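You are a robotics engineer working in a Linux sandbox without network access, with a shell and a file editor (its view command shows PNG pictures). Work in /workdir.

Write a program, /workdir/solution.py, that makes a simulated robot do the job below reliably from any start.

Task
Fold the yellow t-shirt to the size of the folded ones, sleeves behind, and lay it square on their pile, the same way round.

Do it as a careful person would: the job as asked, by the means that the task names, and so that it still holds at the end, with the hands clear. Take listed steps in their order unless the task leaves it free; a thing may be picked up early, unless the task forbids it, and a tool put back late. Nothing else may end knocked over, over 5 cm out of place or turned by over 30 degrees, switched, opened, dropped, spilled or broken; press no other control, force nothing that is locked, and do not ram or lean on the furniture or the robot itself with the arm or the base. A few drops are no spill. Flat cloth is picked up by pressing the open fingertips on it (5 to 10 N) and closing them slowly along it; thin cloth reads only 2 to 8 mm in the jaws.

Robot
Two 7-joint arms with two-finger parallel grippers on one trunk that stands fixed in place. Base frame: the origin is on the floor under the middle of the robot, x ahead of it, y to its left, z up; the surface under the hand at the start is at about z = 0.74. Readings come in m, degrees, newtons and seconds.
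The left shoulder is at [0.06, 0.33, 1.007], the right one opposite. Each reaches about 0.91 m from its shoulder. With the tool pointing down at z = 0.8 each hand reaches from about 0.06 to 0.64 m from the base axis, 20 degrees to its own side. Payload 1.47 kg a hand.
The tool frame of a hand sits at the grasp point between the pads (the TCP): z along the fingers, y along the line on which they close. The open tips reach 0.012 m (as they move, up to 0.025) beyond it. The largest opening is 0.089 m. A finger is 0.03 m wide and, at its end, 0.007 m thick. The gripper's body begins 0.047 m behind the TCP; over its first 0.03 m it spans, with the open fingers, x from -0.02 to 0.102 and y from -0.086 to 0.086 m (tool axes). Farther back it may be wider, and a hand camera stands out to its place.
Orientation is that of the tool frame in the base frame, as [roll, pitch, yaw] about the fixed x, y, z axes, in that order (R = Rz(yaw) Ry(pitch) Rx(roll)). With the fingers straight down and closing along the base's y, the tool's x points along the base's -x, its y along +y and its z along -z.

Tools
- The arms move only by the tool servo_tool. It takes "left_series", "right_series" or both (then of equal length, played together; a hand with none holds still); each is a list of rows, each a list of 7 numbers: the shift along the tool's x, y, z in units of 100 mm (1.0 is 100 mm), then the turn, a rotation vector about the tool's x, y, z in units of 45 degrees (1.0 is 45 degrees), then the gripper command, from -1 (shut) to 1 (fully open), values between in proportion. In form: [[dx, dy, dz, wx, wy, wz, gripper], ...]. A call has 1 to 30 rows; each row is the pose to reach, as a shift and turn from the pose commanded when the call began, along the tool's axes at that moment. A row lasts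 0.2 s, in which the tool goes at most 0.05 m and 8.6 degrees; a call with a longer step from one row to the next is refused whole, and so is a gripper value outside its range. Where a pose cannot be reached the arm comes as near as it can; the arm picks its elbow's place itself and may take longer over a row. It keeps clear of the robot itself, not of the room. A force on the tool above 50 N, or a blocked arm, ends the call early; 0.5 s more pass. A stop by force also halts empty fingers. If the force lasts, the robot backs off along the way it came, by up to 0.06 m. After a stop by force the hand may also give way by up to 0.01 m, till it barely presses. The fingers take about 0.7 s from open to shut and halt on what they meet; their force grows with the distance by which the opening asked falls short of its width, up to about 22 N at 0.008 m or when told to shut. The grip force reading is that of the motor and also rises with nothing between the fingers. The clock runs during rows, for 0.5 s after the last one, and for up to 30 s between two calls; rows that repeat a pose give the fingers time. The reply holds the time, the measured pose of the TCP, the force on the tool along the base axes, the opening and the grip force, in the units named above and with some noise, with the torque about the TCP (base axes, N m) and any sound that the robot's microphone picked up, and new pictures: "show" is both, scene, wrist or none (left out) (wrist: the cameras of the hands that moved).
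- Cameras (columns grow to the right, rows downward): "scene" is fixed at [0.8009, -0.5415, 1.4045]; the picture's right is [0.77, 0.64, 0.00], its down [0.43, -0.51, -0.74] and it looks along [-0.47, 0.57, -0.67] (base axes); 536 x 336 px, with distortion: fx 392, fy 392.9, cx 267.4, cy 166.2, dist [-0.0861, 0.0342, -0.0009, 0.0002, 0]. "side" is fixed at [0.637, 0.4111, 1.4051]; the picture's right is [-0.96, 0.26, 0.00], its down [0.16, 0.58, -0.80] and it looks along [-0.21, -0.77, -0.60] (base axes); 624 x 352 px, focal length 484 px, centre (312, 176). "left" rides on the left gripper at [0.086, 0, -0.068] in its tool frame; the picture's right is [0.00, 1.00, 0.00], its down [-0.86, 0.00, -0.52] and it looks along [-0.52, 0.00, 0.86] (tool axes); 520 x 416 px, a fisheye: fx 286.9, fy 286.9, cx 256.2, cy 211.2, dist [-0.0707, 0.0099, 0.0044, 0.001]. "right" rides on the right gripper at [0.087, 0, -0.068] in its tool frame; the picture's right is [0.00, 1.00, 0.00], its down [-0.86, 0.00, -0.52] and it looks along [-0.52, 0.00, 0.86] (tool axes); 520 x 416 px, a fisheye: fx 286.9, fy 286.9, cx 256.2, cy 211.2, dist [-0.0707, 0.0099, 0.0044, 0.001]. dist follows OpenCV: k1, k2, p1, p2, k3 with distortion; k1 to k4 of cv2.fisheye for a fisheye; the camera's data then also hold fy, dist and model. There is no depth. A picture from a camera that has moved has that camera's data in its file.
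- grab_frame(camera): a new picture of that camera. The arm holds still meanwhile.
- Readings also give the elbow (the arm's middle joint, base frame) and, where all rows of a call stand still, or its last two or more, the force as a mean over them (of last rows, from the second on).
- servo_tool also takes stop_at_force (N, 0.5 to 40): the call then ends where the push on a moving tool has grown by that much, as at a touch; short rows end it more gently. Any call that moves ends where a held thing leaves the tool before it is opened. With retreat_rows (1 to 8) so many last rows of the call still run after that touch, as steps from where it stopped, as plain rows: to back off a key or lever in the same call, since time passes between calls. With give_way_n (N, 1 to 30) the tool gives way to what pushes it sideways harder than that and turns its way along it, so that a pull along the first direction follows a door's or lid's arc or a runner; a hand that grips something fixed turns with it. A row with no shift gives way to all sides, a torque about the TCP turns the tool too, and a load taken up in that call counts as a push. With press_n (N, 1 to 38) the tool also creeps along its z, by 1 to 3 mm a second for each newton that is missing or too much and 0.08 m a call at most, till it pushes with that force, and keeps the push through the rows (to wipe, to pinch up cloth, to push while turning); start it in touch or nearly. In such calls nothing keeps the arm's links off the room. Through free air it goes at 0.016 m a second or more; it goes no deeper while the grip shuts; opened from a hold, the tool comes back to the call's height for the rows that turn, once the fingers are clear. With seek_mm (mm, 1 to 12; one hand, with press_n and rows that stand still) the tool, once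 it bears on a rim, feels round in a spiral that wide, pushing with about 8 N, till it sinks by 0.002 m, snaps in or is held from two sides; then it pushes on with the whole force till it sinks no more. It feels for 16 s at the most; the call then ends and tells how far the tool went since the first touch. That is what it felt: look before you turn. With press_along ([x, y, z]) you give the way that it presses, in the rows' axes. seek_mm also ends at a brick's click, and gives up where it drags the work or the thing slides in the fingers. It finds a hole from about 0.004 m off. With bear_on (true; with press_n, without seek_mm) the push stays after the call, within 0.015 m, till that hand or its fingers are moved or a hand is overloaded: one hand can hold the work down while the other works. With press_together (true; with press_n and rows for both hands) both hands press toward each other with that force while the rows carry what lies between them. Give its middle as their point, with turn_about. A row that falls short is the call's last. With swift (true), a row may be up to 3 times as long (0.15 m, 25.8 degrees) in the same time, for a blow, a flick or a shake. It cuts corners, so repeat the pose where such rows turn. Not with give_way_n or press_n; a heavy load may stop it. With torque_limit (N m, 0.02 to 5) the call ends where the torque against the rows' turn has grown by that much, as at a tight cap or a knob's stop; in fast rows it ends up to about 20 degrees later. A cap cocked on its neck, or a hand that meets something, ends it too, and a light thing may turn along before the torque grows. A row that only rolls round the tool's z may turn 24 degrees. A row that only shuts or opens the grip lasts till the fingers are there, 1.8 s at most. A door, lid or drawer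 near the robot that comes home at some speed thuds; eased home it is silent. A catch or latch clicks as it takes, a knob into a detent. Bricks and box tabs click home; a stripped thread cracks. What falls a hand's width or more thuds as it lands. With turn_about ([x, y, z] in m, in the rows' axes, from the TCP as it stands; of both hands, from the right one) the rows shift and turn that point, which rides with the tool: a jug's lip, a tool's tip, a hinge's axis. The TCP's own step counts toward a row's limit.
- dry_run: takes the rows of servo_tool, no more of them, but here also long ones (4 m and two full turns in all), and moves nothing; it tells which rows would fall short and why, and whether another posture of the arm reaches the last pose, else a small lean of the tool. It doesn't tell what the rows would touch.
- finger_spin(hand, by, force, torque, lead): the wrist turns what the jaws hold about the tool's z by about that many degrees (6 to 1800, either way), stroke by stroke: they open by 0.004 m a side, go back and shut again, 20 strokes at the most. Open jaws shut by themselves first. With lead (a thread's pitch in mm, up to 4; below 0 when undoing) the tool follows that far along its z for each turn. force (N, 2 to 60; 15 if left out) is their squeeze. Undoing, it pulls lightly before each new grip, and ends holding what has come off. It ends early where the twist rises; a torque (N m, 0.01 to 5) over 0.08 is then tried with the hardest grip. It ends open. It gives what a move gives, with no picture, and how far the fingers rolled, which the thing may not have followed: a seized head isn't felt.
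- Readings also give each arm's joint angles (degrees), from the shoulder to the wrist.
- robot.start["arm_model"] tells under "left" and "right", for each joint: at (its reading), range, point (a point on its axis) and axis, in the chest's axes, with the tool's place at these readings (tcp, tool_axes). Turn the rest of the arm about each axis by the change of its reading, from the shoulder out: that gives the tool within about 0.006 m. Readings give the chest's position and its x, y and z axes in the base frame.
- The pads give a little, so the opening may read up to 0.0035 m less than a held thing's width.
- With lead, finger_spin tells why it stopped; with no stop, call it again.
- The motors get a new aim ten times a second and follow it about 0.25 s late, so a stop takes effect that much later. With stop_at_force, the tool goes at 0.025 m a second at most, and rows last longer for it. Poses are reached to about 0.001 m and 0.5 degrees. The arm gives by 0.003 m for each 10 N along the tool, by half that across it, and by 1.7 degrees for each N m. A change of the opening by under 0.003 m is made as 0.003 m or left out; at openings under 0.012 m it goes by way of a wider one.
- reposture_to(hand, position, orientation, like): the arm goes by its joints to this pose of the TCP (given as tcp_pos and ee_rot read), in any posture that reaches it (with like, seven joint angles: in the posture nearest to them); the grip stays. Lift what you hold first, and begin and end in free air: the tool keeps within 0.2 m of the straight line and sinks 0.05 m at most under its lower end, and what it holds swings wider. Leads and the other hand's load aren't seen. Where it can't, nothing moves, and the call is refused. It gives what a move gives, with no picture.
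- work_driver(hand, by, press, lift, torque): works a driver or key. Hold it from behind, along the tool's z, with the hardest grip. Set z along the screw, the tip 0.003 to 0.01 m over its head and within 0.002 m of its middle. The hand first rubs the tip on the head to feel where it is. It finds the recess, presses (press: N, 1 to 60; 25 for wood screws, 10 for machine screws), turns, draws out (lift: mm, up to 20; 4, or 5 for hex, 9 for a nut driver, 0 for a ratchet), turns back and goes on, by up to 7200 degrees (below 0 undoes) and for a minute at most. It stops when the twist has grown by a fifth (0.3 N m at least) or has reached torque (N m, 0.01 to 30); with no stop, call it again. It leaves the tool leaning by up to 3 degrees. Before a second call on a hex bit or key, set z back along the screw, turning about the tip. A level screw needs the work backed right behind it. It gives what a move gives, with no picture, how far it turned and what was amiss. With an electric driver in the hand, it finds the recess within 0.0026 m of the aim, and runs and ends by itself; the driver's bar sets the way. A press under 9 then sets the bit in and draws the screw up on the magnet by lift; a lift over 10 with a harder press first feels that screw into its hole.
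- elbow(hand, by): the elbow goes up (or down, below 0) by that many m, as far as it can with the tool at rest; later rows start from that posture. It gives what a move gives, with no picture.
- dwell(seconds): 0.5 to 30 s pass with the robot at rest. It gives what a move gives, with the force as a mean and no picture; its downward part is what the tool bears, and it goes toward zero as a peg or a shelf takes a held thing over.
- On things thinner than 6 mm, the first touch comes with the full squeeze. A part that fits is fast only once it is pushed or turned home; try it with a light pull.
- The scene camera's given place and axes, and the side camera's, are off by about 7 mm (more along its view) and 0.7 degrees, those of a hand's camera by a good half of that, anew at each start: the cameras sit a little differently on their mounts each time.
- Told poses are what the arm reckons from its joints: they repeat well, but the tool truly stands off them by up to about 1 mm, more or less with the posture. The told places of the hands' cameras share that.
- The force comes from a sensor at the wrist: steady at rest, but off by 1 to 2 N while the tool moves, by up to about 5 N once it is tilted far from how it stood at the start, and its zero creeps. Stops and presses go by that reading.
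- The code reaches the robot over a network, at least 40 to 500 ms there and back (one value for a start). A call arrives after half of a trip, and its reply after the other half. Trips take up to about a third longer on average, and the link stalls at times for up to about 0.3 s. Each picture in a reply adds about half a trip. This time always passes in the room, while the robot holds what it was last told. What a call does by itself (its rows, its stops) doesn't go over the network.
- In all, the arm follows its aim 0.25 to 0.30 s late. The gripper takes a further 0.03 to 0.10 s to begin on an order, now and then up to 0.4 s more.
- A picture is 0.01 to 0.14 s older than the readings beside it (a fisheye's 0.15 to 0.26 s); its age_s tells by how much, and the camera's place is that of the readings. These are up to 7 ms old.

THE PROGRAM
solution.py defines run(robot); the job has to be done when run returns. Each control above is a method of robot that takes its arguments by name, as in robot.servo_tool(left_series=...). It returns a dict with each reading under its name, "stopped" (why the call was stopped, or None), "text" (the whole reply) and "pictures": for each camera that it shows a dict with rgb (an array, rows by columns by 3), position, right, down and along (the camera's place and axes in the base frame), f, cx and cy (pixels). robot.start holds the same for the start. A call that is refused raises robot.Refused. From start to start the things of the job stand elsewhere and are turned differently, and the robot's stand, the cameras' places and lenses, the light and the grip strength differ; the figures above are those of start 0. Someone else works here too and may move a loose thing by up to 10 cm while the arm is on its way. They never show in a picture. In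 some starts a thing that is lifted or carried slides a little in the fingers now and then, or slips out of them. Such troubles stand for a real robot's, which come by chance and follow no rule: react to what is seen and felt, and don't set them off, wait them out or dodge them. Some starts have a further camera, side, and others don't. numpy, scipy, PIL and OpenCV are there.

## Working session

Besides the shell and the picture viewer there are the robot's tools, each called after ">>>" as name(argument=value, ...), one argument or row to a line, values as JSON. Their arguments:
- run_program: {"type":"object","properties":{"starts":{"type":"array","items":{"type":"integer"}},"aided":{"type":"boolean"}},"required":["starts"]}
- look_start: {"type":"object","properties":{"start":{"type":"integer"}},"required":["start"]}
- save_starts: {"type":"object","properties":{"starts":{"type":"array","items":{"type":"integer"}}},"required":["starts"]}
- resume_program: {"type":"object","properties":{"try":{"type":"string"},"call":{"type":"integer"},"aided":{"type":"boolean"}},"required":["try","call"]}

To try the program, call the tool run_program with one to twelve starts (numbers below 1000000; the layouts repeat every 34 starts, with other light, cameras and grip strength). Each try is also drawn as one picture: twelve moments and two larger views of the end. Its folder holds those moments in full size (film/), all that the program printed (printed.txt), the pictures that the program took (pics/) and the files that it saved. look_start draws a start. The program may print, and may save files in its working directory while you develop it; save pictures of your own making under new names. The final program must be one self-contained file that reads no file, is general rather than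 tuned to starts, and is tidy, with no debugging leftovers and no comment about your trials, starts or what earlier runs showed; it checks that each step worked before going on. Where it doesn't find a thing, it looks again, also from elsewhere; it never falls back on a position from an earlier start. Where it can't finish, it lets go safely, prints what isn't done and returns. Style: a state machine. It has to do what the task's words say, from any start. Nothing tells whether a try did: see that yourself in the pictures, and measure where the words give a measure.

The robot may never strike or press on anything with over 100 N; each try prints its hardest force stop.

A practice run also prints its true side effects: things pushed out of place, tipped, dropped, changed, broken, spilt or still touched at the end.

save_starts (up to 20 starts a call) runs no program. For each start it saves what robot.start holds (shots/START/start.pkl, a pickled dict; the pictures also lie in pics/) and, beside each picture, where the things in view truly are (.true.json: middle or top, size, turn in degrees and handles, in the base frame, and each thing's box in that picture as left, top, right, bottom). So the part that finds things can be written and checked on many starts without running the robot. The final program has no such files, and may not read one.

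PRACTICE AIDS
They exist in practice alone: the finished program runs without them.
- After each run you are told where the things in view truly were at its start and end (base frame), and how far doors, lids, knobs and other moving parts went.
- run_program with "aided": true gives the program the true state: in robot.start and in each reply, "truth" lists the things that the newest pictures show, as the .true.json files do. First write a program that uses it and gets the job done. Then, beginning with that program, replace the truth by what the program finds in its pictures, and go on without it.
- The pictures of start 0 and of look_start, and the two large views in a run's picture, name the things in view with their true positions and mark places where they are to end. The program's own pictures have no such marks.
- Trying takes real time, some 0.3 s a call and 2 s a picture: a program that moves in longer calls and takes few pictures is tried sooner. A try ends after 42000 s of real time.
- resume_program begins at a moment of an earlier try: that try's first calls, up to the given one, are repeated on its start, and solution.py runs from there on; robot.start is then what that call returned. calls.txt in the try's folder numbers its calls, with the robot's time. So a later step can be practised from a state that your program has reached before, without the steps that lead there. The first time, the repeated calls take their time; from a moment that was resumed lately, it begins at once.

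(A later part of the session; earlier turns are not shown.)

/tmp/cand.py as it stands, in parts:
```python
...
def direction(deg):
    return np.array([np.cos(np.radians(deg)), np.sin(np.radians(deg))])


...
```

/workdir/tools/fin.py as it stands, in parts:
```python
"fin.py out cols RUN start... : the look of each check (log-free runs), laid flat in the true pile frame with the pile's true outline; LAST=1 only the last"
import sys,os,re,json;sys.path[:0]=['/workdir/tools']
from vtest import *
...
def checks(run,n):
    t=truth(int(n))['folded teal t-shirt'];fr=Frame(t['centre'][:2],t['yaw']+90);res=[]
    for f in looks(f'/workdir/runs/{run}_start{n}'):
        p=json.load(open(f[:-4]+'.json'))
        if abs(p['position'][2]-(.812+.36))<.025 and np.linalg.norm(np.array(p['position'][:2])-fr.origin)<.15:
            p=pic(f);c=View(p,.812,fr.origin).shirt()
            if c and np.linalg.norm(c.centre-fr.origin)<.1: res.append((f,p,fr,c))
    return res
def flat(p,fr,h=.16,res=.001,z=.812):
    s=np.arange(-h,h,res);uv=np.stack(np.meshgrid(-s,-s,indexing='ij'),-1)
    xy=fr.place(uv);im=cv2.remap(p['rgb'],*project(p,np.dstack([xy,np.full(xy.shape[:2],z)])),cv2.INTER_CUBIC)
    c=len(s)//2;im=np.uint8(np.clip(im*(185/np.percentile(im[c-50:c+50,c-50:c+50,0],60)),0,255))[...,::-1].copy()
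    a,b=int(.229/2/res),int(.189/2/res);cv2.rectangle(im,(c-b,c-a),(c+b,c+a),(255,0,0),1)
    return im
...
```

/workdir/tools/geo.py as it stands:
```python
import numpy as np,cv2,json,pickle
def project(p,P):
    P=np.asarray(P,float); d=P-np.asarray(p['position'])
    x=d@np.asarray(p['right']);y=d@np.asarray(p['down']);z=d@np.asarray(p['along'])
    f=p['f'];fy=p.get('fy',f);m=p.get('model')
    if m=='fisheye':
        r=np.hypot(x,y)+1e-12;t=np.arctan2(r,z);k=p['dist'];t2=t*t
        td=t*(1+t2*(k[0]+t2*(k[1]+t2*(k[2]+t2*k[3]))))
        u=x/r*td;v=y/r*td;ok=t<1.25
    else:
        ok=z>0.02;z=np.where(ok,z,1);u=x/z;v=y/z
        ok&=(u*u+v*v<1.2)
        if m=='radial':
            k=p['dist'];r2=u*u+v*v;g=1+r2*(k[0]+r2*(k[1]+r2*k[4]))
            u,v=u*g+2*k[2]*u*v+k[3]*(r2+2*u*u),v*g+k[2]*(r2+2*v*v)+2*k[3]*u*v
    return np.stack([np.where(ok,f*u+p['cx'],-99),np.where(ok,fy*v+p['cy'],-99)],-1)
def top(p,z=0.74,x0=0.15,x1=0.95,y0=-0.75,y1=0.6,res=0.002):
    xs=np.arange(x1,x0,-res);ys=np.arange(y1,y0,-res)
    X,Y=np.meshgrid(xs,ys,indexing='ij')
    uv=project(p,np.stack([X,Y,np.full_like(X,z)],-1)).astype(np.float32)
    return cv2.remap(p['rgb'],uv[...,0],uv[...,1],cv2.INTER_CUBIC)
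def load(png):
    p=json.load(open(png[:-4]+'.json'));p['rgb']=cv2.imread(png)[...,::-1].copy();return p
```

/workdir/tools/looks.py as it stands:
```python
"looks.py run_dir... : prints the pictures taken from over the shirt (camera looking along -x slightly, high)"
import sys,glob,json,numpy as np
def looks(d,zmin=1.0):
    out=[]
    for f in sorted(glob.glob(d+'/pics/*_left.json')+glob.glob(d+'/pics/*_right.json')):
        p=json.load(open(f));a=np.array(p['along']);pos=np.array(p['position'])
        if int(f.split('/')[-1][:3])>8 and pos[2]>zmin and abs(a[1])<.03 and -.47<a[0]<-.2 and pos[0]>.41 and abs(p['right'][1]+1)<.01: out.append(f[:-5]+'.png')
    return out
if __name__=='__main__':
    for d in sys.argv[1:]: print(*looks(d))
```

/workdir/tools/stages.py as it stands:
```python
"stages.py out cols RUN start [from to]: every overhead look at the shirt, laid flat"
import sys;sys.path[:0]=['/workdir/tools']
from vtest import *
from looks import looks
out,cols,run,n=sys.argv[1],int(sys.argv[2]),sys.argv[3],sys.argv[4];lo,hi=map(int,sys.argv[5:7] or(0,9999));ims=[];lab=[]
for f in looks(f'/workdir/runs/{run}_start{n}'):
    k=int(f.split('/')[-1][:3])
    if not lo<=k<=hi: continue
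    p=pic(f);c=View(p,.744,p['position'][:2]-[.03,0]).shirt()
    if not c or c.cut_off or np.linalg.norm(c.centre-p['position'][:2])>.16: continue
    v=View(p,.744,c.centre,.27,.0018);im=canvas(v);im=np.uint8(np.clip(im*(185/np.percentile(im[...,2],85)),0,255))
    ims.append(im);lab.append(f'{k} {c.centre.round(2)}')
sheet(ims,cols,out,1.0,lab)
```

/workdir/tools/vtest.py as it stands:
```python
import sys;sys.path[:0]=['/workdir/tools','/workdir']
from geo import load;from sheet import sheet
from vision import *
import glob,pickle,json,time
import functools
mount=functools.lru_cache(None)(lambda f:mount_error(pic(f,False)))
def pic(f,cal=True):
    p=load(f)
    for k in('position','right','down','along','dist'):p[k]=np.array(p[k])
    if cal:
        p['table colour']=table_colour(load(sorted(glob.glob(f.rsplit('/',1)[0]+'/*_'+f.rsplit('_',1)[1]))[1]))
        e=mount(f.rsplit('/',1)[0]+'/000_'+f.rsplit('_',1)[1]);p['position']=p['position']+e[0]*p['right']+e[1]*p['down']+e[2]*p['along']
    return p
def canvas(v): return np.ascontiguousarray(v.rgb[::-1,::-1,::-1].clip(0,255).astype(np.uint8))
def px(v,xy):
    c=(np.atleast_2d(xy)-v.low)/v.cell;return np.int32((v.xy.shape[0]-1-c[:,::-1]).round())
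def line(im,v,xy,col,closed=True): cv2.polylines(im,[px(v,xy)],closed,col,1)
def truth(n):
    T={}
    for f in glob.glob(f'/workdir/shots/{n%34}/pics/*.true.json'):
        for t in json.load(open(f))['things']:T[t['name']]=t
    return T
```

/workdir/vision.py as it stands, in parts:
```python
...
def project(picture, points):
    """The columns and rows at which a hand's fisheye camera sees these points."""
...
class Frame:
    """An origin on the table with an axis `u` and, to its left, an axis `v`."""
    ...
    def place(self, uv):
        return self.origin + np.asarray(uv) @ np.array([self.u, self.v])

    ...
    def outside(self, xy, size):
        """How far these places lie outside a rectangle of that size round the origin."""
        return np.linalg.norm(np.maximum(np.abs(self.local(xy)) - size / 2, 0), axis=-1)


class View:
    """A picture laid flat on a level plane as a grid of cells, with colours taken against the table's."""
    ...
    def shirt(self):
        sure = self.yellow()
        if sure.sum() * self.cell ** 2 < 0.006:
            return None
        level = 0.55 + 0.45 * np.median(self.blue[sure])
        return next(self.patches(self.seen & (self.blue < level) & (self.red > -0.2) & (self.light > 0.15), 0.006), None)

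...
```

View /workdir/v/f034.png

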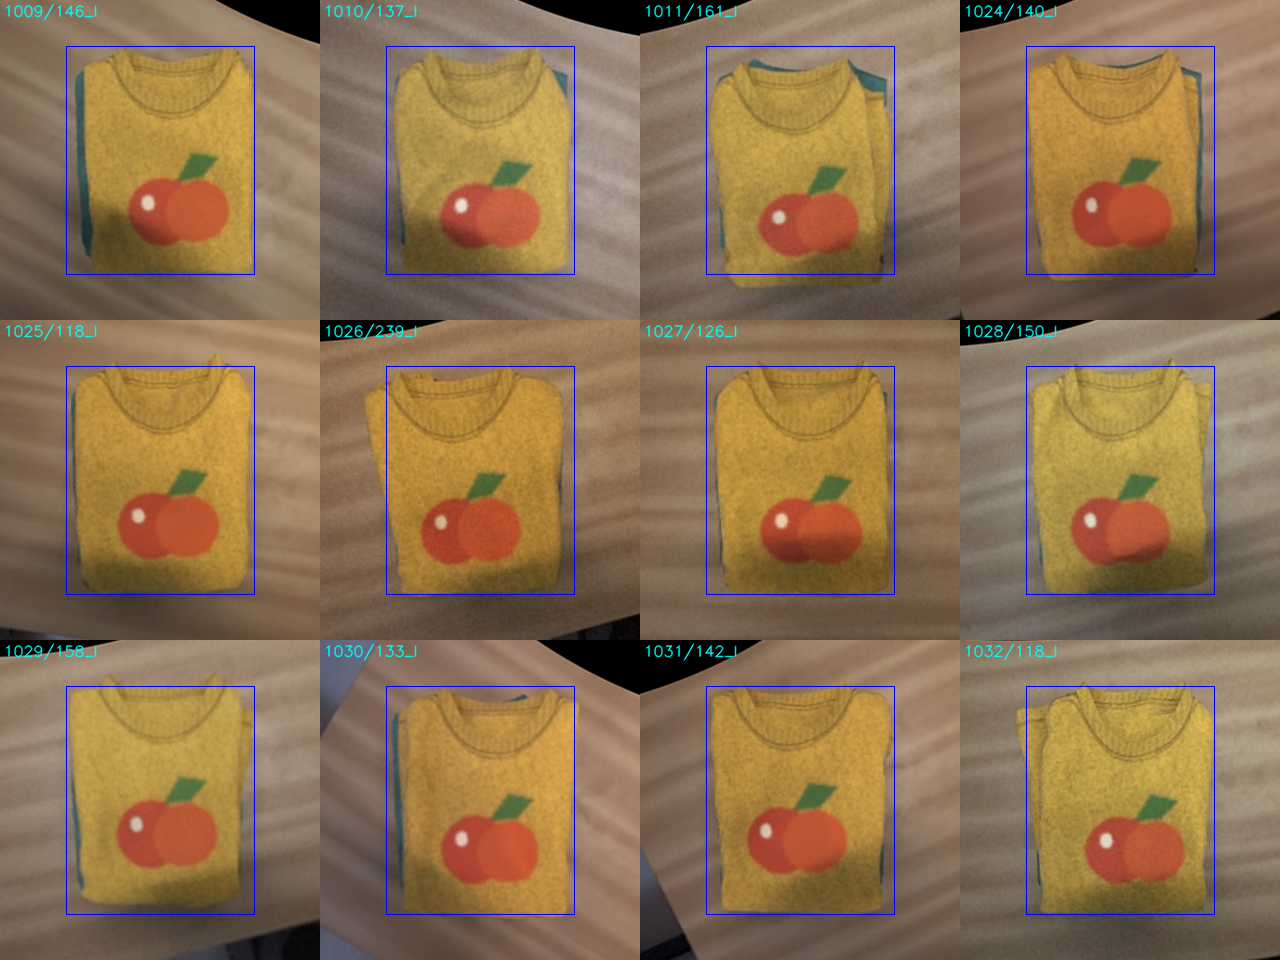

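```bash
cd /workdir && python3 tools/stages.py v/a.png 6 034 1026; python3 tools/stages.py v/b.png 6 034 1028; python3 -c "
import cv2,numpy as np
a,b=cv2.imread('v/a.png'),cv2.imread('v/b.png');w=max(a.shape[1],b.shape[1]);f=lambda i:cv2.copyMakeBorder(i,0,0,0,w-i.shape[1],0)
cv2.imwrite('v/a.png',cv2.resize(np.vstack([f(a),f(b)]),None,fx=.75,fy=.75,interpolation=cv2.INTER_AREA))"
```

```text
(no output)
```

View /workdir/v/a.png

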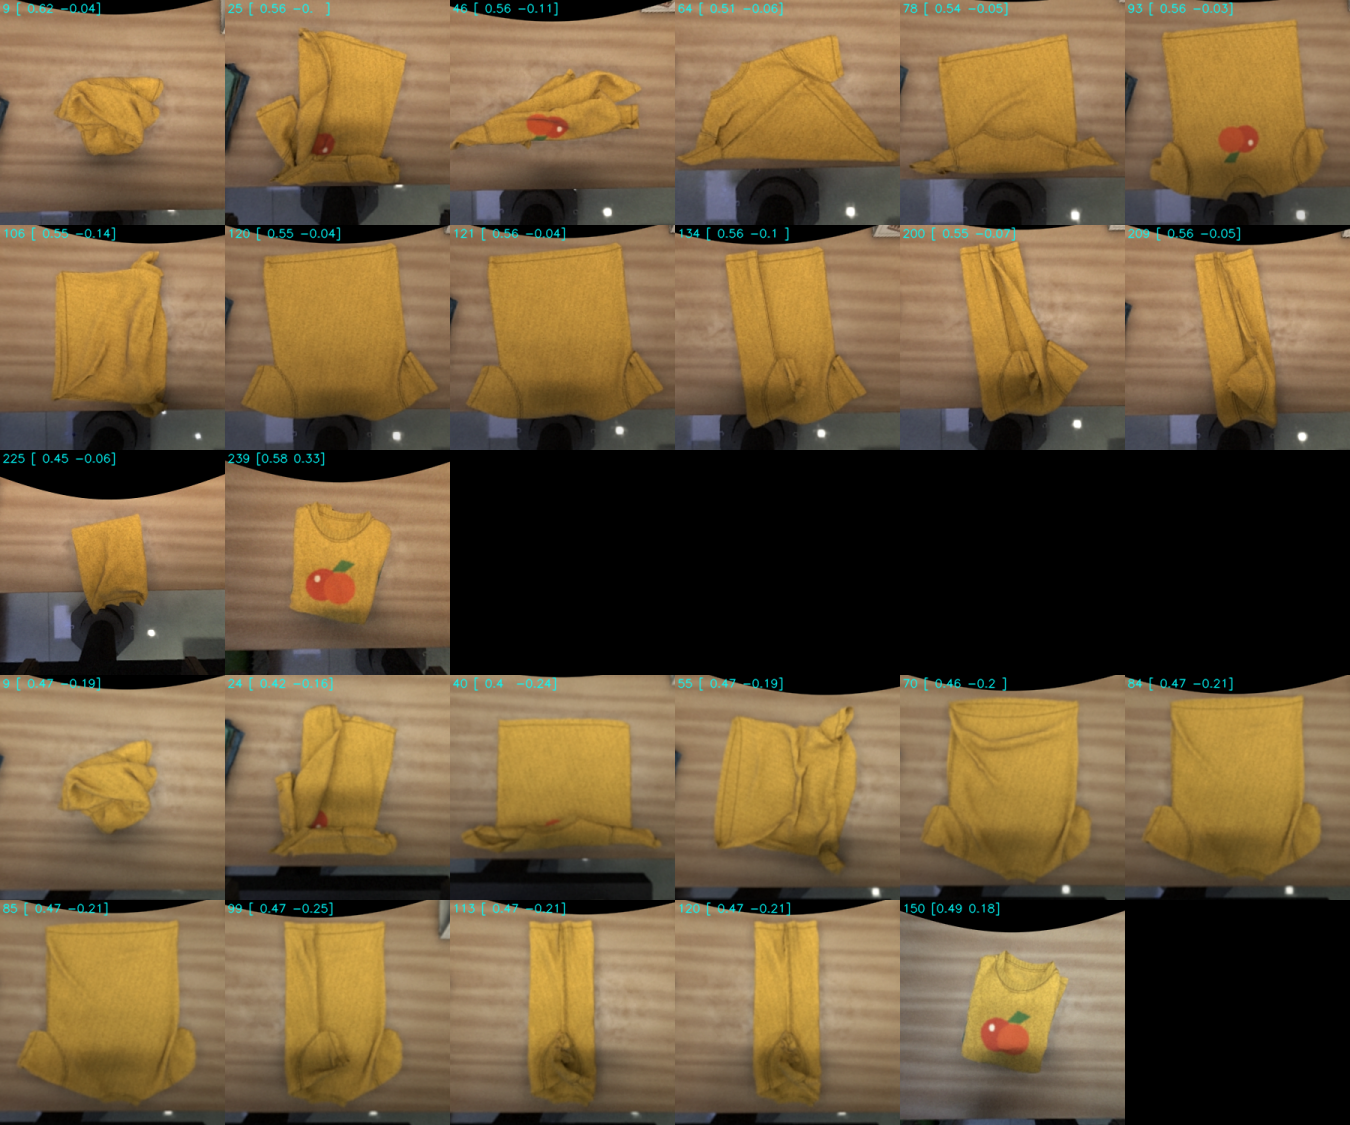

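View /workdir/runs/034_start1026/film.png

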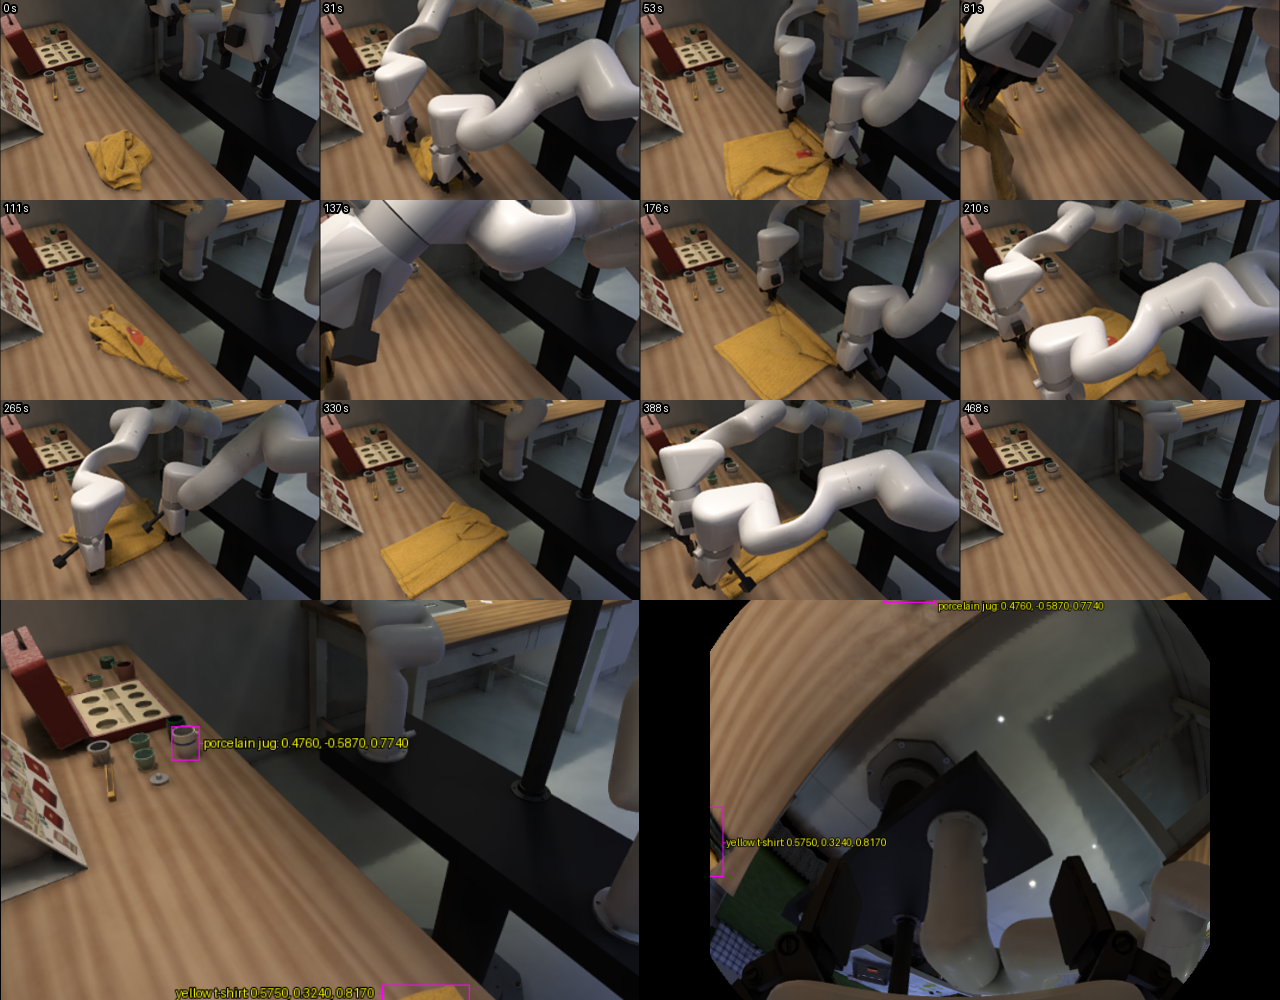

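```bash
cd /workdir && cat > tools/packets.py <<'E'
"packets.py out RUN:start... : the strip before the hem fold, the packet before the carry and the end, collar up"
import sys;sys.path[:0]=['/workdir/tools']
from vtest import *
from fin import checks,flat
ims=[];lab=[]
for a in sys.argv[2:]:
    run,n=a.split(':');d=f'/workdir/runs/{run}_start{n}';f,p,fr,c=checks(run,n)[-1];k=int(f.split('/')[-1][:3])
    strip=packet=None
    for g in sorted(glob.glob(d+'/pics/*_left.json')+glob.glob(d+'/pics/*_right.json')):
        j=json.load(open(g));i=int(g.split('/')[-1][:3])
        if not 20<i<k or abs(j['right'][1]+1)>.01 or j['position'][2]<1.05: continue
        q=pic(g[:-5]+'.png');cl=View(q,.748,q['position'][:2]-[.03,0]).shirt()
        if not cl or fr.outside(cl.centre,np.array([.2,.2]))==0: continue
        if abs(j['position'][2]-1.102)<.01 and cl.area<.05: packet=q,cl
        elif .055<cl.area<.085: strip=q,cl
    (x,y),(w,h),ang=cv2.minAreaRect(np.float32(strip[1].outline));ang=ang+90*(h>w)
    if direction(ang)[0]>0: ang+=180
    def lay(q,o,hu):
        u=np.arange(-hu,hu,.001);v=np.arange(-.13,.13,.001);xy=Frame(o,ang).place(np.stack(np.meshgrid(-u,-v,indexing='ij'),-1))
        im=cv2.remap(q['rgb'],*project(q,np.dstack([xy,np.full(xy.shape[:2],.75)])),cv2.INTER_CUBIC)
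        return np.uint8(np.clip(im*(185/np.percentile(im[100:-100,90:-90,0],60)),0,255))[...,::-1]
    o=np.array([x,y]);A=lay(strip[0],o,.24);B=lay(packet[0],o,.24);Cc=np.zeros_like(A);Cc[:320]=flat(p,fr)[:,30:290]
    im=np.ascontiguousarray(np.hstack([A,B,Cc]));cv2.putText(im,a,(530,400),0,.8,(0,255,255),2);ims.append(im)
cv2.imwrite(sys.argv[1],np.vstack([np.hstack(ims[i:i+2]) for i in range(0,len(ims),2)]))
E
python3 tools/packets.py v/a.png 034:1032 034:1011 034:1026 034:1028 033:1000 033:1002
```

```text
(no output)
```

View /workdir/v/a.png

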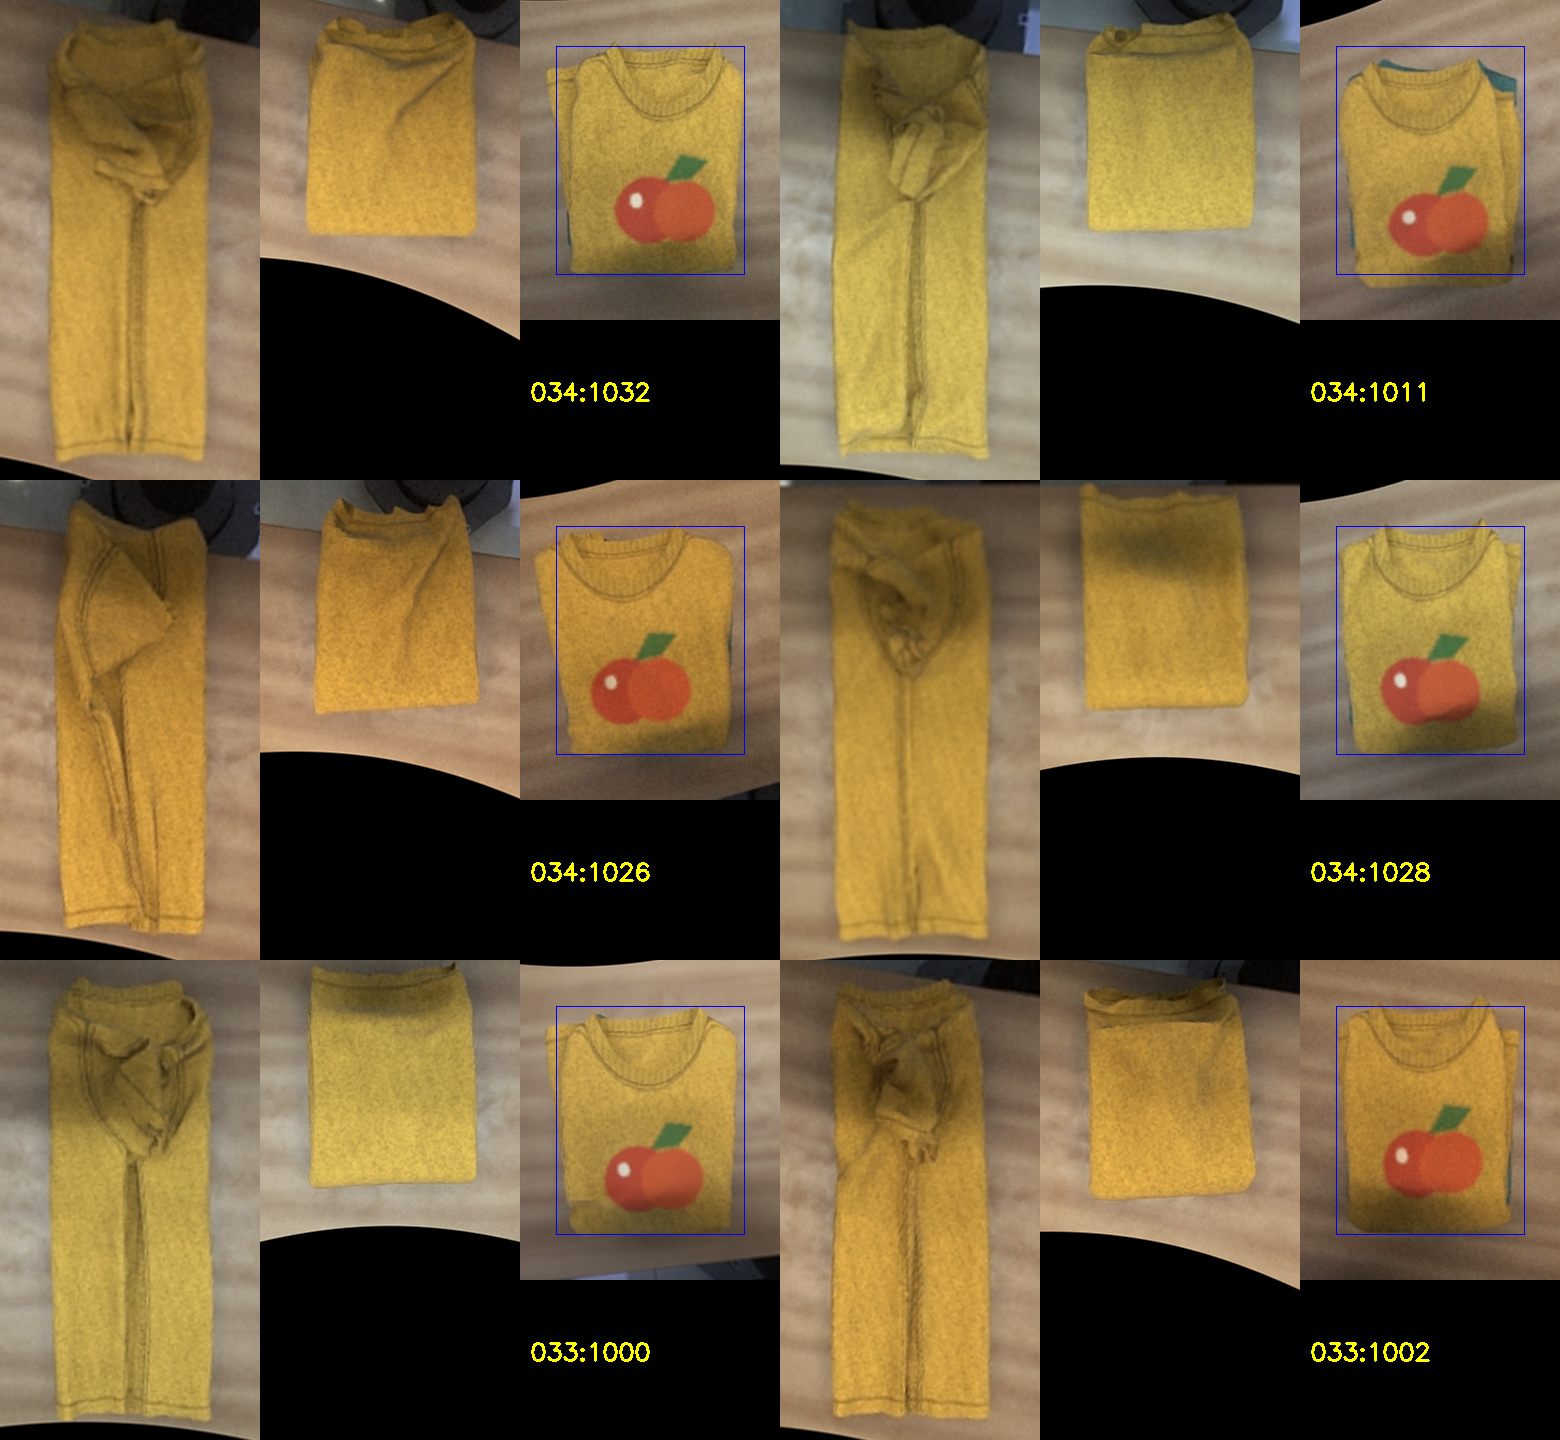

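```bash
cd /workdir && cmp solution.py old/solution_034.py
```

```text
(no output)
```

>>> run_program(
  starts=[1033,1037,1038,1046,1047,1048,1049,1050,1051,1055,1056,1057],
)

```text
start 1033: the program ran to its end; ended at 280 s after 102 calls; force stops 0; side effects: none; picture: runs/035_start1033/film.png
truly, at the start (base frame, m): yellow t-shirt middle [0.566, -0.034, 0.766], its own corners (two of the hem, then the upper outer ends) [[0.585, -0.035, 0.741], [0.535, 0.01, 0.741], [0.503, 0.037, 0.745], [0.651, -0.084, 0.741]], the middle of its top edge [0.531, 0.075, 0.741], 24% lying open; folded teal t-shirt middle [0.665, 0.324, 0.792], turned -94.0 degrees; folded cream t-shirt middle [0.663, 0.322, 0.771], turned -93.0 degrees; folded blue t-shirt middle [0.669, 0.314, 0.75], turned -96.0 degrees
truly, at the end (base frame, m): yellow t-shirt middle [0.656, 0.326, 0.818], its own corners (two of the hem, then the upper outer ends) [[0.761, 0.368, 0.808], [0.748, 0.262, 0.807], [0.674, 0.286, 0.812], [0.666, 0.33, 0.82]], the middle of its top edge [0.768, 0.331, 0.804], 25% lying open; porcelain jug middle [0.426, -0.637, 0.774], turned -130.0 degrees
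The shirt lies folded on the pile, 0.233 by 0.198 m.

start 1037: the program ran to its end; ended at 231 s after 106 calls; force stops 0; side effects: none; picture: runs/035_start1037/film.png
truly, at the start (base frame, m): yellow t-shirt middle [0.479, 0.076, 0.766], its own corners (two of the hem, then the upper outer ends) [[0.497, 0.068, 0.741], [0.466, 0.127, 0.741], [0.445, 0.164, 0.745], [0.542, -0.001, 0.741]], the middle of its top edge [0.484, 0.19, 0.741], 24% lying open; folded teal t-shirt middle [0.518, 0.372, 0.792], turned -88.0 degrees; folded cream t-shirt middle [0.519, 0.374, 0.771], turned -86.0 degrees; folded blue t-shirt middle [0.525, 0.367, 0.75], turned -89.0 degrees
truly, at the end (base frame, m): yellow t-shirt middle [0.507, 0.37, 0.817], its own corners (two of the hem, then the upper outer ends) [[0.622, 0.416, 0.812], [0.613, 0.368, 0.817], [0.56, 0.393, 0.826], [0.504, 0.376, 0.819]], the middle of its top edge [0.616, 0.388, 0.82], 25% lying open; porcelain jug middle [0.326, -0.537, 0.774], turned -130.0 degrees; small tea caddy middle [0.32, -0.625, 0.77], turned -90.0 degrees; small tea cup middle [0.435, -0.54, 0.758], turned -90.0 degrees; caddy stopper middle [0.43, -0.46, 0.75], turned -90.0 degrees; small tea cup middle [0.42, -0.625, 0.758], turned -90.0 degrees; folded teal t-shirt middle [0.518, 0.372, 0.792], turned -88.0 degrees
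The shirt lies folded on the pile, 0.230 by 0.173 m.

start 1038: the program ran to its end; ended at 255 s after 113 calls; force stops 0; side effects: none; picture: runs/035_start1038/film.png
truly, at the start (base frame, m): yellow t-shirt middle [0.526, 0.084, 0.766], its own corners (two of the hem, then the upper outer ends) [[0.545, 0.081, 0.741], [0.5, 0.13, 0.741], [0.471, 0.161, 0.745], [0.606, 0.025, 0.741]], the middle of its top edge [0.503, 0.196, 0.741], 24% lying open; folded teal t-shirt middle [0.517, 0.413, 0.792], turned -56.0 degrees; folded cream t-shirt middle [0.515, 0.408, 0.771], turned -55.0 degrees; folded blue t-shirt middle [0.524, 0.407, 0.75], turned -58.0 degrees
truly, at the end (base frame, m): yellow t-shirt middle [0.509, 0.397, 0.82], its own corners (two of the hem, then the upper outer ends) [[0.567, 0.479, 0.811], [0.582, 0.427, 0.807], [0.519, 0.403, 0.818], [0.537, 0.42, 0.827]], the middle of its top edge [0.605, 0.452, 0.804], 25% lying open; porcelain jug middle [0.326, -0.537, 0.774], turned -130.0 degrees; small tea caddy middle [0.32, -0.625, 0.77], turned -90.0 degrees; small tea cup middle [0.435, -0.54, 0.758], turned -90.0 degrees; caddy stopper middle [0.43, -0.46, 0.75], turned -90.0 degrees; small tea cup middle [0.42, -0.625, 0.758], turned -90.0 degrees; folded teal t-shirt middle [0.517, 0.413, 0.792], turned -56.0 degrees; folded cream t-shirt middle [0.515, 0.408, 0.771], turned -55.0 degrees
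The shirt lies folded on the pile, 0.226 by 0.179 m.

start 1046: the program ran to its end; ended at 654 s after 211 calls; force stops 0; side effects: none; picture: runs/035_start1046/film.png
truly, at the start (base frame, m): yellow t-shirt middle [0.653, -0.248, 0.766], its own corners (two of the hem, then the upper outer ends) [[0.67, -0.255, 0.741], [0.64, -0.196, 0.741], [0.621, -0.158, 0.745], [0.714, -0.325, 0.741]], the middle of its top edge [0.66, -0.133, 0.741], 24% lying open; folded teal t-shirt middle [0.602, 0.14, 0.792], turned -94.0 degrees; folded cream t-shirt middle [0.6, 0.138, 0.771], turned -93.0 degrees; folded blue t-shirt middle [0.606, 0.13, 0.75], turned -96.0 degrees; caddy stopper middle [0.53, -0.71, 0.75], turned -90.0 degrees
truly, at the end (base frame, m): yellow t-shirt middle [0.589, 0.139, 0.817], its own corners (two of the hem, then the upper outer ends) [[0.701, 0.18, 0.809], [0.694, 0.103, 0.81], [0.629, 0.12, 0.824], [0.636, 0.099, 0.825]], the middle of its top edge [0.703, 0.134, 0.809], 25% lying open
lay_by_sleeves: the shirt slipped from the fingers
spread: the shirt slipped from the fingers
spread: stopped in row 3 (left hand): the held thing left the tool; the commanded pose is now the measured one
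turn: the arms cannot take the shirt up by these corners
The shirt lies folded on the pile, 0.229 by 0.189 m.

start 1047: the program ran to its end; ended at 322 s after 121 calls; force stops 0; side effects: none; picture: runs/035_start1047/film.png
truly, at the start (base frame, m): yellow t-shirt middle [0.608, -0.149, 0.766], its own corners (two of the hem, then the upper outer ends) [[0.623, -0.161, 0.741], [0.611, -0.095, 0.741], [0.603, -0.054, 0.745], [0.645, -0.24, 0.741]], the middle of its top edge [0.648, -0.041, 0.741], 24% lying open; folded teal t-shirt middle [0.57, 0.205, 0.792], turned -59.0 degrees; folded cream t-shirt middle [0.568, 0.2, 0.771], turned -57.0 degrees; folded blue t-shirt middle [0.577, 0.199, 0.75], turned -60.0 degrees; caddy stopper middle [0.58, -0.61, 0.75], turned -90.0 degrees
truly, at the end (base frame, m): yellow t-shirt middle [0.562, 0.195, 0.821], its own corners (two of the hem, then the upper outer ends) [[0.618, 0.256, 0.815], [0.608, 0.193, 0.82], [0.578, 0.19, 0.816], [0.575, 0.182, 0.827]], the middle of its top edge [0.663, 0.268, 0.803], 26% lying open
fold_hem: the pinch caught no cloth
fold_hem: a hand did not arrive
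The shirt lies folded on the pile, 0.242 by 0.174 m.

start 1048: the program ran to its end; ended at 262 s after 99 calls; force stops 0; side effects: none; picture: runs/035_start1048/film.png
truly, at the start (base frame, m): yellow t-shirt middle [0.622, -0.177, 0.766], its own corners (two of the hem, then the upper outer ends) [[0.64, -0.182, 0.741], [0.603, -0.127, 0.741], [0.579, -0.092, 0.745], [0.692, -0.246, 0.741]], the middle of its top edge [0.615, -0.062, 0.741], 24% lying open; folded teal t-shirt middle [0.555, 0.234, 0.792], turned -97.0 degrees; folded cream t-shirt middle [0.554, 0.23, 0.771], turned -96.0 degrees; folded blue t-shirt middle [0.559, 0.221, 0.75], turned -99.0 degrees; caddy stopper middle [0.48, -0.71, 0.75], turned -90.0 degrees; bamboo tongs middle [0.58, -0.76, 0.748], turned -102.0 degrees
truly, at the end (base frame, m): yellow t-shirt middle [0.539, 0.233, 0.816], its own corners (two of the hem, then the upper outer ends) [[0.654, 0.246, 0.809], [0.644, 0.189, 0.81], [0.538, 0.212, 0.811], [0.536, 0.26, 0.815]], the middle of its top edge [0.649, 0.22, 0.81], 25% lying open
The shirt lies folded on the pile, 0.227 by 0.188 m.

start 1049: the program ran to its end; ended at 230 s after 104 calls; force stops 0; side effects: none; picture: runs/035_start1049/film.png
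truly, at the start (base frame, m): yellow t-shirt middle [0.591, -0.097, 0.766], its own corners (two of the hem, then the upper outer ends) [[0.607, -0.106, 0.741], [0.583, -0.044, 0.741], [0.567, -0.005, 0.745], [0.644, -0.18, 0.741]], the middle of its top edge [0.608, 0.017, 0.741], 24% lying open; folded teal t-shirt middle [0.495, 0.147, 0.792], turned -61.0 degrees; folded cream t-shirt middle [0.493, 0.142, 0.771], turned -60.0 degrees; caddy stopper middle [0.48, -0.66, 0.75], turned -90.0 degrees; folded blue t-shirt middle [0.502, 0.14, 0.75], turned -62.0 degrees; bamboo tongs middle [0.58, -0.71, 0.748], turned -102.0 degrees; porcelain jug middle [0.376, -0.737, 0.774], turned -130.0 degrees; small tea cup middle [0.485, -0.74, 0.758], turned -90.0 degrees; leaflet middle [0.789, -0.665, 0.873], turned -90.0 degrees
truly, at the end (base frame, m): yellow t-shirt middle [0.492, 0.139, 0.817], its own corners (two of the hem, then the upper outer ends) [[0.556, 0.236, 0.807], [0.596, 0.158, 0.809], [0.547, 0.164, 0.818], [0.488, 0.177, 0.811]], the middle of its top edge [0.585, 0.206, 0.808], 26% lying open; porcelain jug middle [0.376, -0.737, 0.774], turned -130.0 degrees
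The shirt lies folded on the pile, 0.238 by 0.192 m.

start 1050: the program ran to its end; ended at 568 s after 203 calls; force stops 0; side effects: none; picture: runs/035_start1050/film.png
truly, at the start (base frame, m): yellow t-shirt middle [0.655, -0.3, 0.766], its own corners (two of the hem, then the upper outer ends) [[0.672, -0.308, 0.741], [0.645, -0.247, 0.741], [0.627, -0.209, 0.745], [0.713, -0.38, 0.741]], the middle of its top edge [0.667, -0.185, 0.741], 24% lying open; folded teal t-shirt middle [0.519, 0.107, 0.792], turned -114.0 degrees; folded cream t-shirt middle [0.516, 0.109, 0.771], turned -112.0 degrees; folded blue t-shirt middle [0.519, 0.104, 0.75], turned -115.0 degrees
truly, at the end (base frame, m): yellow t-shirt middle [0.505, 0.112, 0.817], its own corners (two of the hem, then the upper outer ends) [[0.617, 0.102, 0.81], [0.59, 0.045, 0.811], [0.52, 0.165, 0.812], [0.477, 0.156, 0.817]], the middle of its top edge [0.614, 0.062, 0.809], 26% lying open
lay_by_hem: stopped in row 4 (right hand): the held thing left the tool; the commanded pose is now the measured one
The shirt lies folded on the pile, 0.237 by 0.196 m.

start 1051: the program ran to its end; ended at 225 s after 94 calls; force stops 0; side effects: none; picture: runs/035_start1051/film.png
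truly, at the start (base frame, m): yellow t-shirt middle [0.526, -0.309, 0.766], its own corners (two of the hem, then the upper outer ends) [[0.544, -0.312, 0.741], [0.498, -0.263, 0.741], [0.469, -0.233, 0.745], [0.607, -0.366, 0.741]], the middle of its top edge [0.499, -0.197, 0.741], 24% lying open; folded teal t-shirt middle [0.48, 0.188, 0.792], turned -98.0 degrees; folded cream t-shirt middle [0.478, 0.183, 0.771], turned -97.0 degrees; folded blue t-shirt middle [0.483, 0.175, 0.75], turned -99.0 degrees; caddy stopper middle [0.43, -0.76, 0.75], turned -90.0 degrees
truly, at the end (base frame, m): yellow t-shirt middle [0.465, 0.188, 0.817], its own corners (two of the hem, then the upper outer ends) [[0.576, 0.219, 0.808], [0.568, 0.149, 0.807], [0.465, 0.187, 0.807], [0.469, 0.194, 0.823]], the middle of its top edge [0.574, 0.171, 0.805], 25% lying open
The shirt lies folded on the pile, 0.231 by 0.185 m.

start 1055: the program ran to its end; ended at 213 s after 92 calls; force stops 0; side effects: none; picture: runs/035_start1055/film.png
truly, at the start (base frame, m): yellow t-shirt middle [0.471, -0.211, 0.766], its own corners (two of the hem, then the upper outer ends) [[0.488, -0.219, 0.741], [0.459, -0.159, 0.741], [0.441, -0.121, 0.745], [0.53, -0.29, 0.741]], the middle of its top edge [0.481, -0.096, 0.741], 24% lying open; folded teal t-shirt middle [0.505, 0.253, 0.792], turned -72.0 degrees; folded cream t-shirt middle [0.504, 0.252, 0.771], turned -71.0 degrees; folded blue t-shirt middle [0.512, 0.251, 0.75], turned -73.0 degrees; caddy stopper middle [0.43, -0.66, 0.75], turned -90.0 degrees
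truly, at the end (base frame, m): yellow t-shirt middle [0.493, 0.247, 0.818], its own corners (two of the hem, then the upper outer ends) [[0.585, 0.33, 0.813], [0.586, 0.259, 0.813], [0.541, 0.212, 0.814], [0.5, 0.255, 0.817]], the middle of its top edge [0.596, 0.28, 0.804], 25% lying open; porcelain jug middle [0.326, -0.737, 0.774], turned -130.0 degrees; caddy stopper middle [0.43, -0.66, 0.75], turned -90.0 degrees
The shirt lies folded on the pile, 0.227 by 0.179 m.

start 1056: the program ran to its end; ended at 307 s after 114 calls; force stops 0; side effects: none; picture: runs/035_start1056/film.png
truly, at the start (base frame, m): yellow t-shirt middle [0.647, -0.276, 0.766], its own corners (two of the hem, then the upper outer ends) [[0.665, -0.282, 0.741], [0.628, -0.226, 0.741], [0.605, -0.191, 0.745], [0.716, -0.346, 0.741]], the middle of its top edge [0.641, -0.161, 0.741], 24% lying open; folded teal t-shirt middle [0.554, 0.166, 0.792], turned -68.0 degrees; folded cream t-shirt middle [0.553, 0.161, 0.771], turned -67.0 degrees; folded blue t-shirt middle [0.561, 0.161, 0.75], turned -69.0 degrees
truly, at the end (base frame, m): yellow t-shirt middle [0.546, 0.159, 0.815], its own corners (two of the hem, then the upper outer ends) [[0.635, 0.223, 0.806], [0.649, 0.174, 0.812], [0.538, 0.222, 0.812], [0.614, 0.134, 0.816]], the middle of its top edge [0.648, 0.203, 0.807], 26% lying open
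The shirt lies folded on the pile, 0.230 by 0.186 m.

start 1057: the program ran to its end; ended at 285 s after 100 calls; force stops 0; side effects: none; picture: runs/035_start1057/film.png
truly, at the start (base frame, m): yellow t-shirt middle [0.558, -0.082, 0.766], its own corners (two of the hem, then the upper outer ends) [[0.577, -0.086, 0.741], [0.536, -0.034, 0.741], [0.509, -0.001, 0.745], [0.633, -0.146, 0.741]], the middle of its top edge [0.543, 0.032, 0.741], 24% lying open; folded teal t-shirt middle [0.565, 0.345, 0.792], turned -113.0 degrees; folded cream t-shirt middle [0.562, 0.347, 0.771], turned -112.0 degrees; folded blue t-shirt middle [0.565, 0.341, 0.75], turned -114.0 degrees
truly, at the end (base frame, m): yellow t-shirt middle [0.544, 0.351, 0.819], its own corners (two of the hem, then the upper outer ends) [[0.666, 0.335, 0.809], [0.641, 0.298, 0.819], [0.554, 0.335, 0.82], [0.57, 0.332, 0.826]], the middle of its top edge [0.646, 0.309, 0.818], 24% lying open; porcelain jug middle [0.326, -0.637, 0.774], turned -130.0 degrees; caddy stopper middle [0.43, -0.56, 0.75], turned -90.0 degrees; small tea caddy middle [0.32, -0.725, 0.77], turned -90.0 degrees; small tea cup middle [0.435, -0.64, 0.758], turned -90.0 degrees
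The shirt lies folded on the pile, 0.227 by 0.174 m.
```

```bash
cd /workdir && cmp solution.py old/solution_034.py && echo same && python3 tools/fin.py v/f035.png 4 035 1033 1037 1038 1046 1047 1048 1049 1050 1051 1055 1056 1057
```

```text
same
1033/132_l L 13 near/right [ 1 -5] far/left [4 2] sz,ed,sq,col,jut [0.33, 0.23, 0.04, 0.38, 0.86]
1037/134_l L 17 near/right [ 2 11] far/left [ 2 -2] sz,ed,sq,col,jut [0.66, 0.46, 0.37, 0.21, 0.26]
1038/141_l L 18 near/right [-5 -8] far/left [ -9 -18] sz,ed,sq,col,jut [0.42, 0.73, 0.09, 0.2, 0.34]
1046/253_l L 26 near/right [ 4 10] far/left [ 8 10] sz,ed,sq,col,jut [0.04, 0.42, 0.4, 0.07, 0.75]
1047/153_l L 27 near/right [0 6] far/left [12 -7] sz,ed,sq,col,jut [0.64, 0.52, 0.34, 0.03, 0.31]
1048/126_l L 28 near/right [-1 -6] far/left [-5 -8] sz,ed,sq,col,jut [0.2, 0.36, 0.14, 0.08, 0.56]
1049/130_l L 29 near/right [ 0 -3] far/left [ 8 -1] sz,ed,sq,col,jut [0.29, 0.35, 0.07, 0.45, 0.54]
1050/243_l L 30 near/right [0 0] far/left [8 7] sz,ed,sq,col,jut [0.32, 0.33, 0.87, 0.2, 0.37]
1051/120_l L 31 near/right [-4  1] far/left [ 0 -2] sz,ed,sq,col,jut [0.17, 0.16, 0.23, 0.25, 0.73]
1055/118_l L 1 near/right [-1  5] far/left [-4 -4] sz,ed,sq,col,jut [0.46, 0.23, 0.18, 0.08, 0.35]
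1056/146_l L 2 near/right [2 3] far/left [1 0] sz,ed,sq,col,jut [0.14, 0.14, 0.4, 0.01, 0.43]
1057/130_l L 3 near/right [-8 11] far/left [-11  -4] sz,ed,sq,col,jut [0.78, 0.46, 0.6, 0.08, 0.25]
```

View /workdir/v/f035.png

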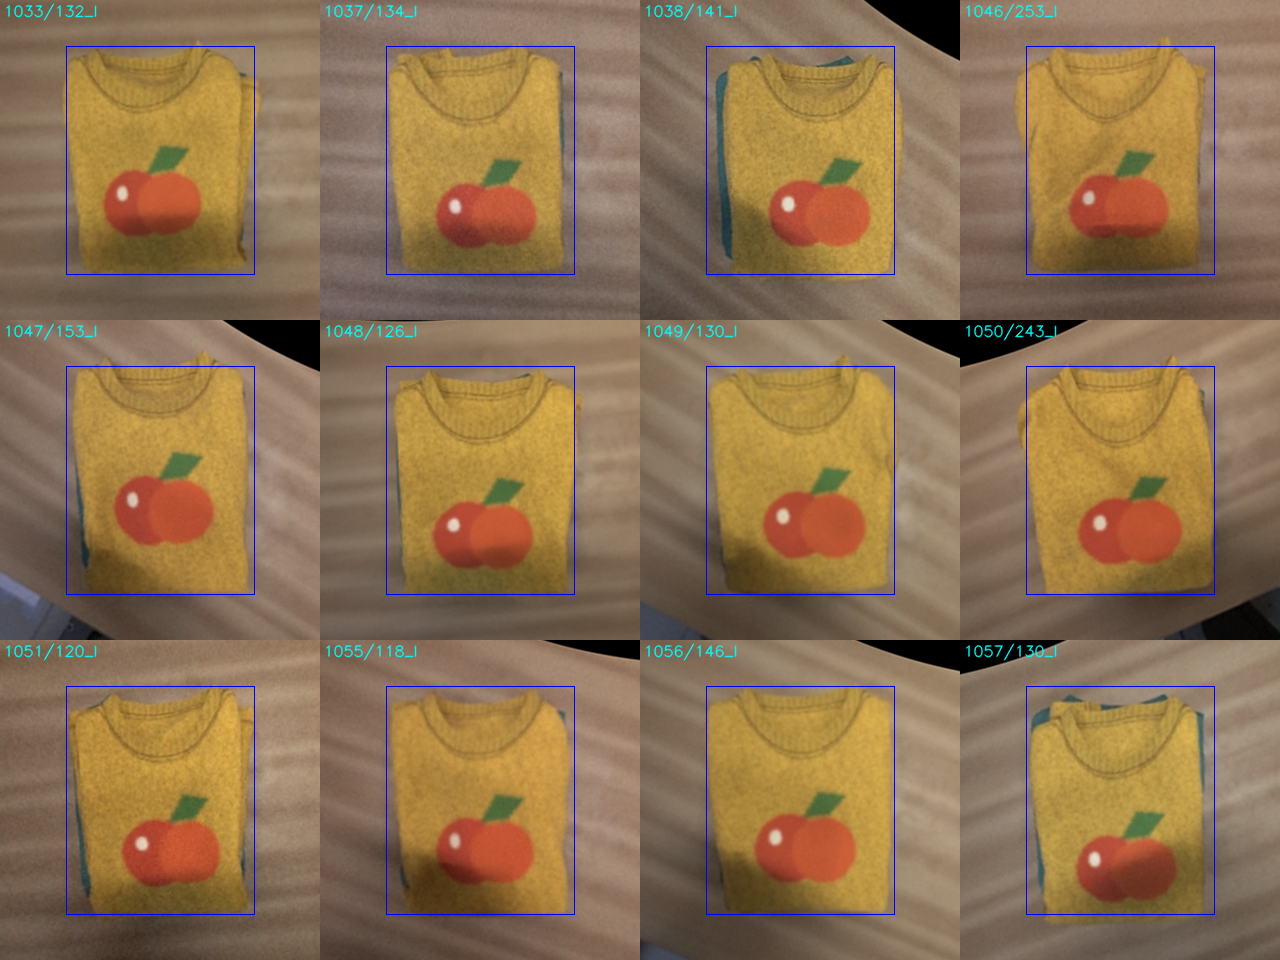

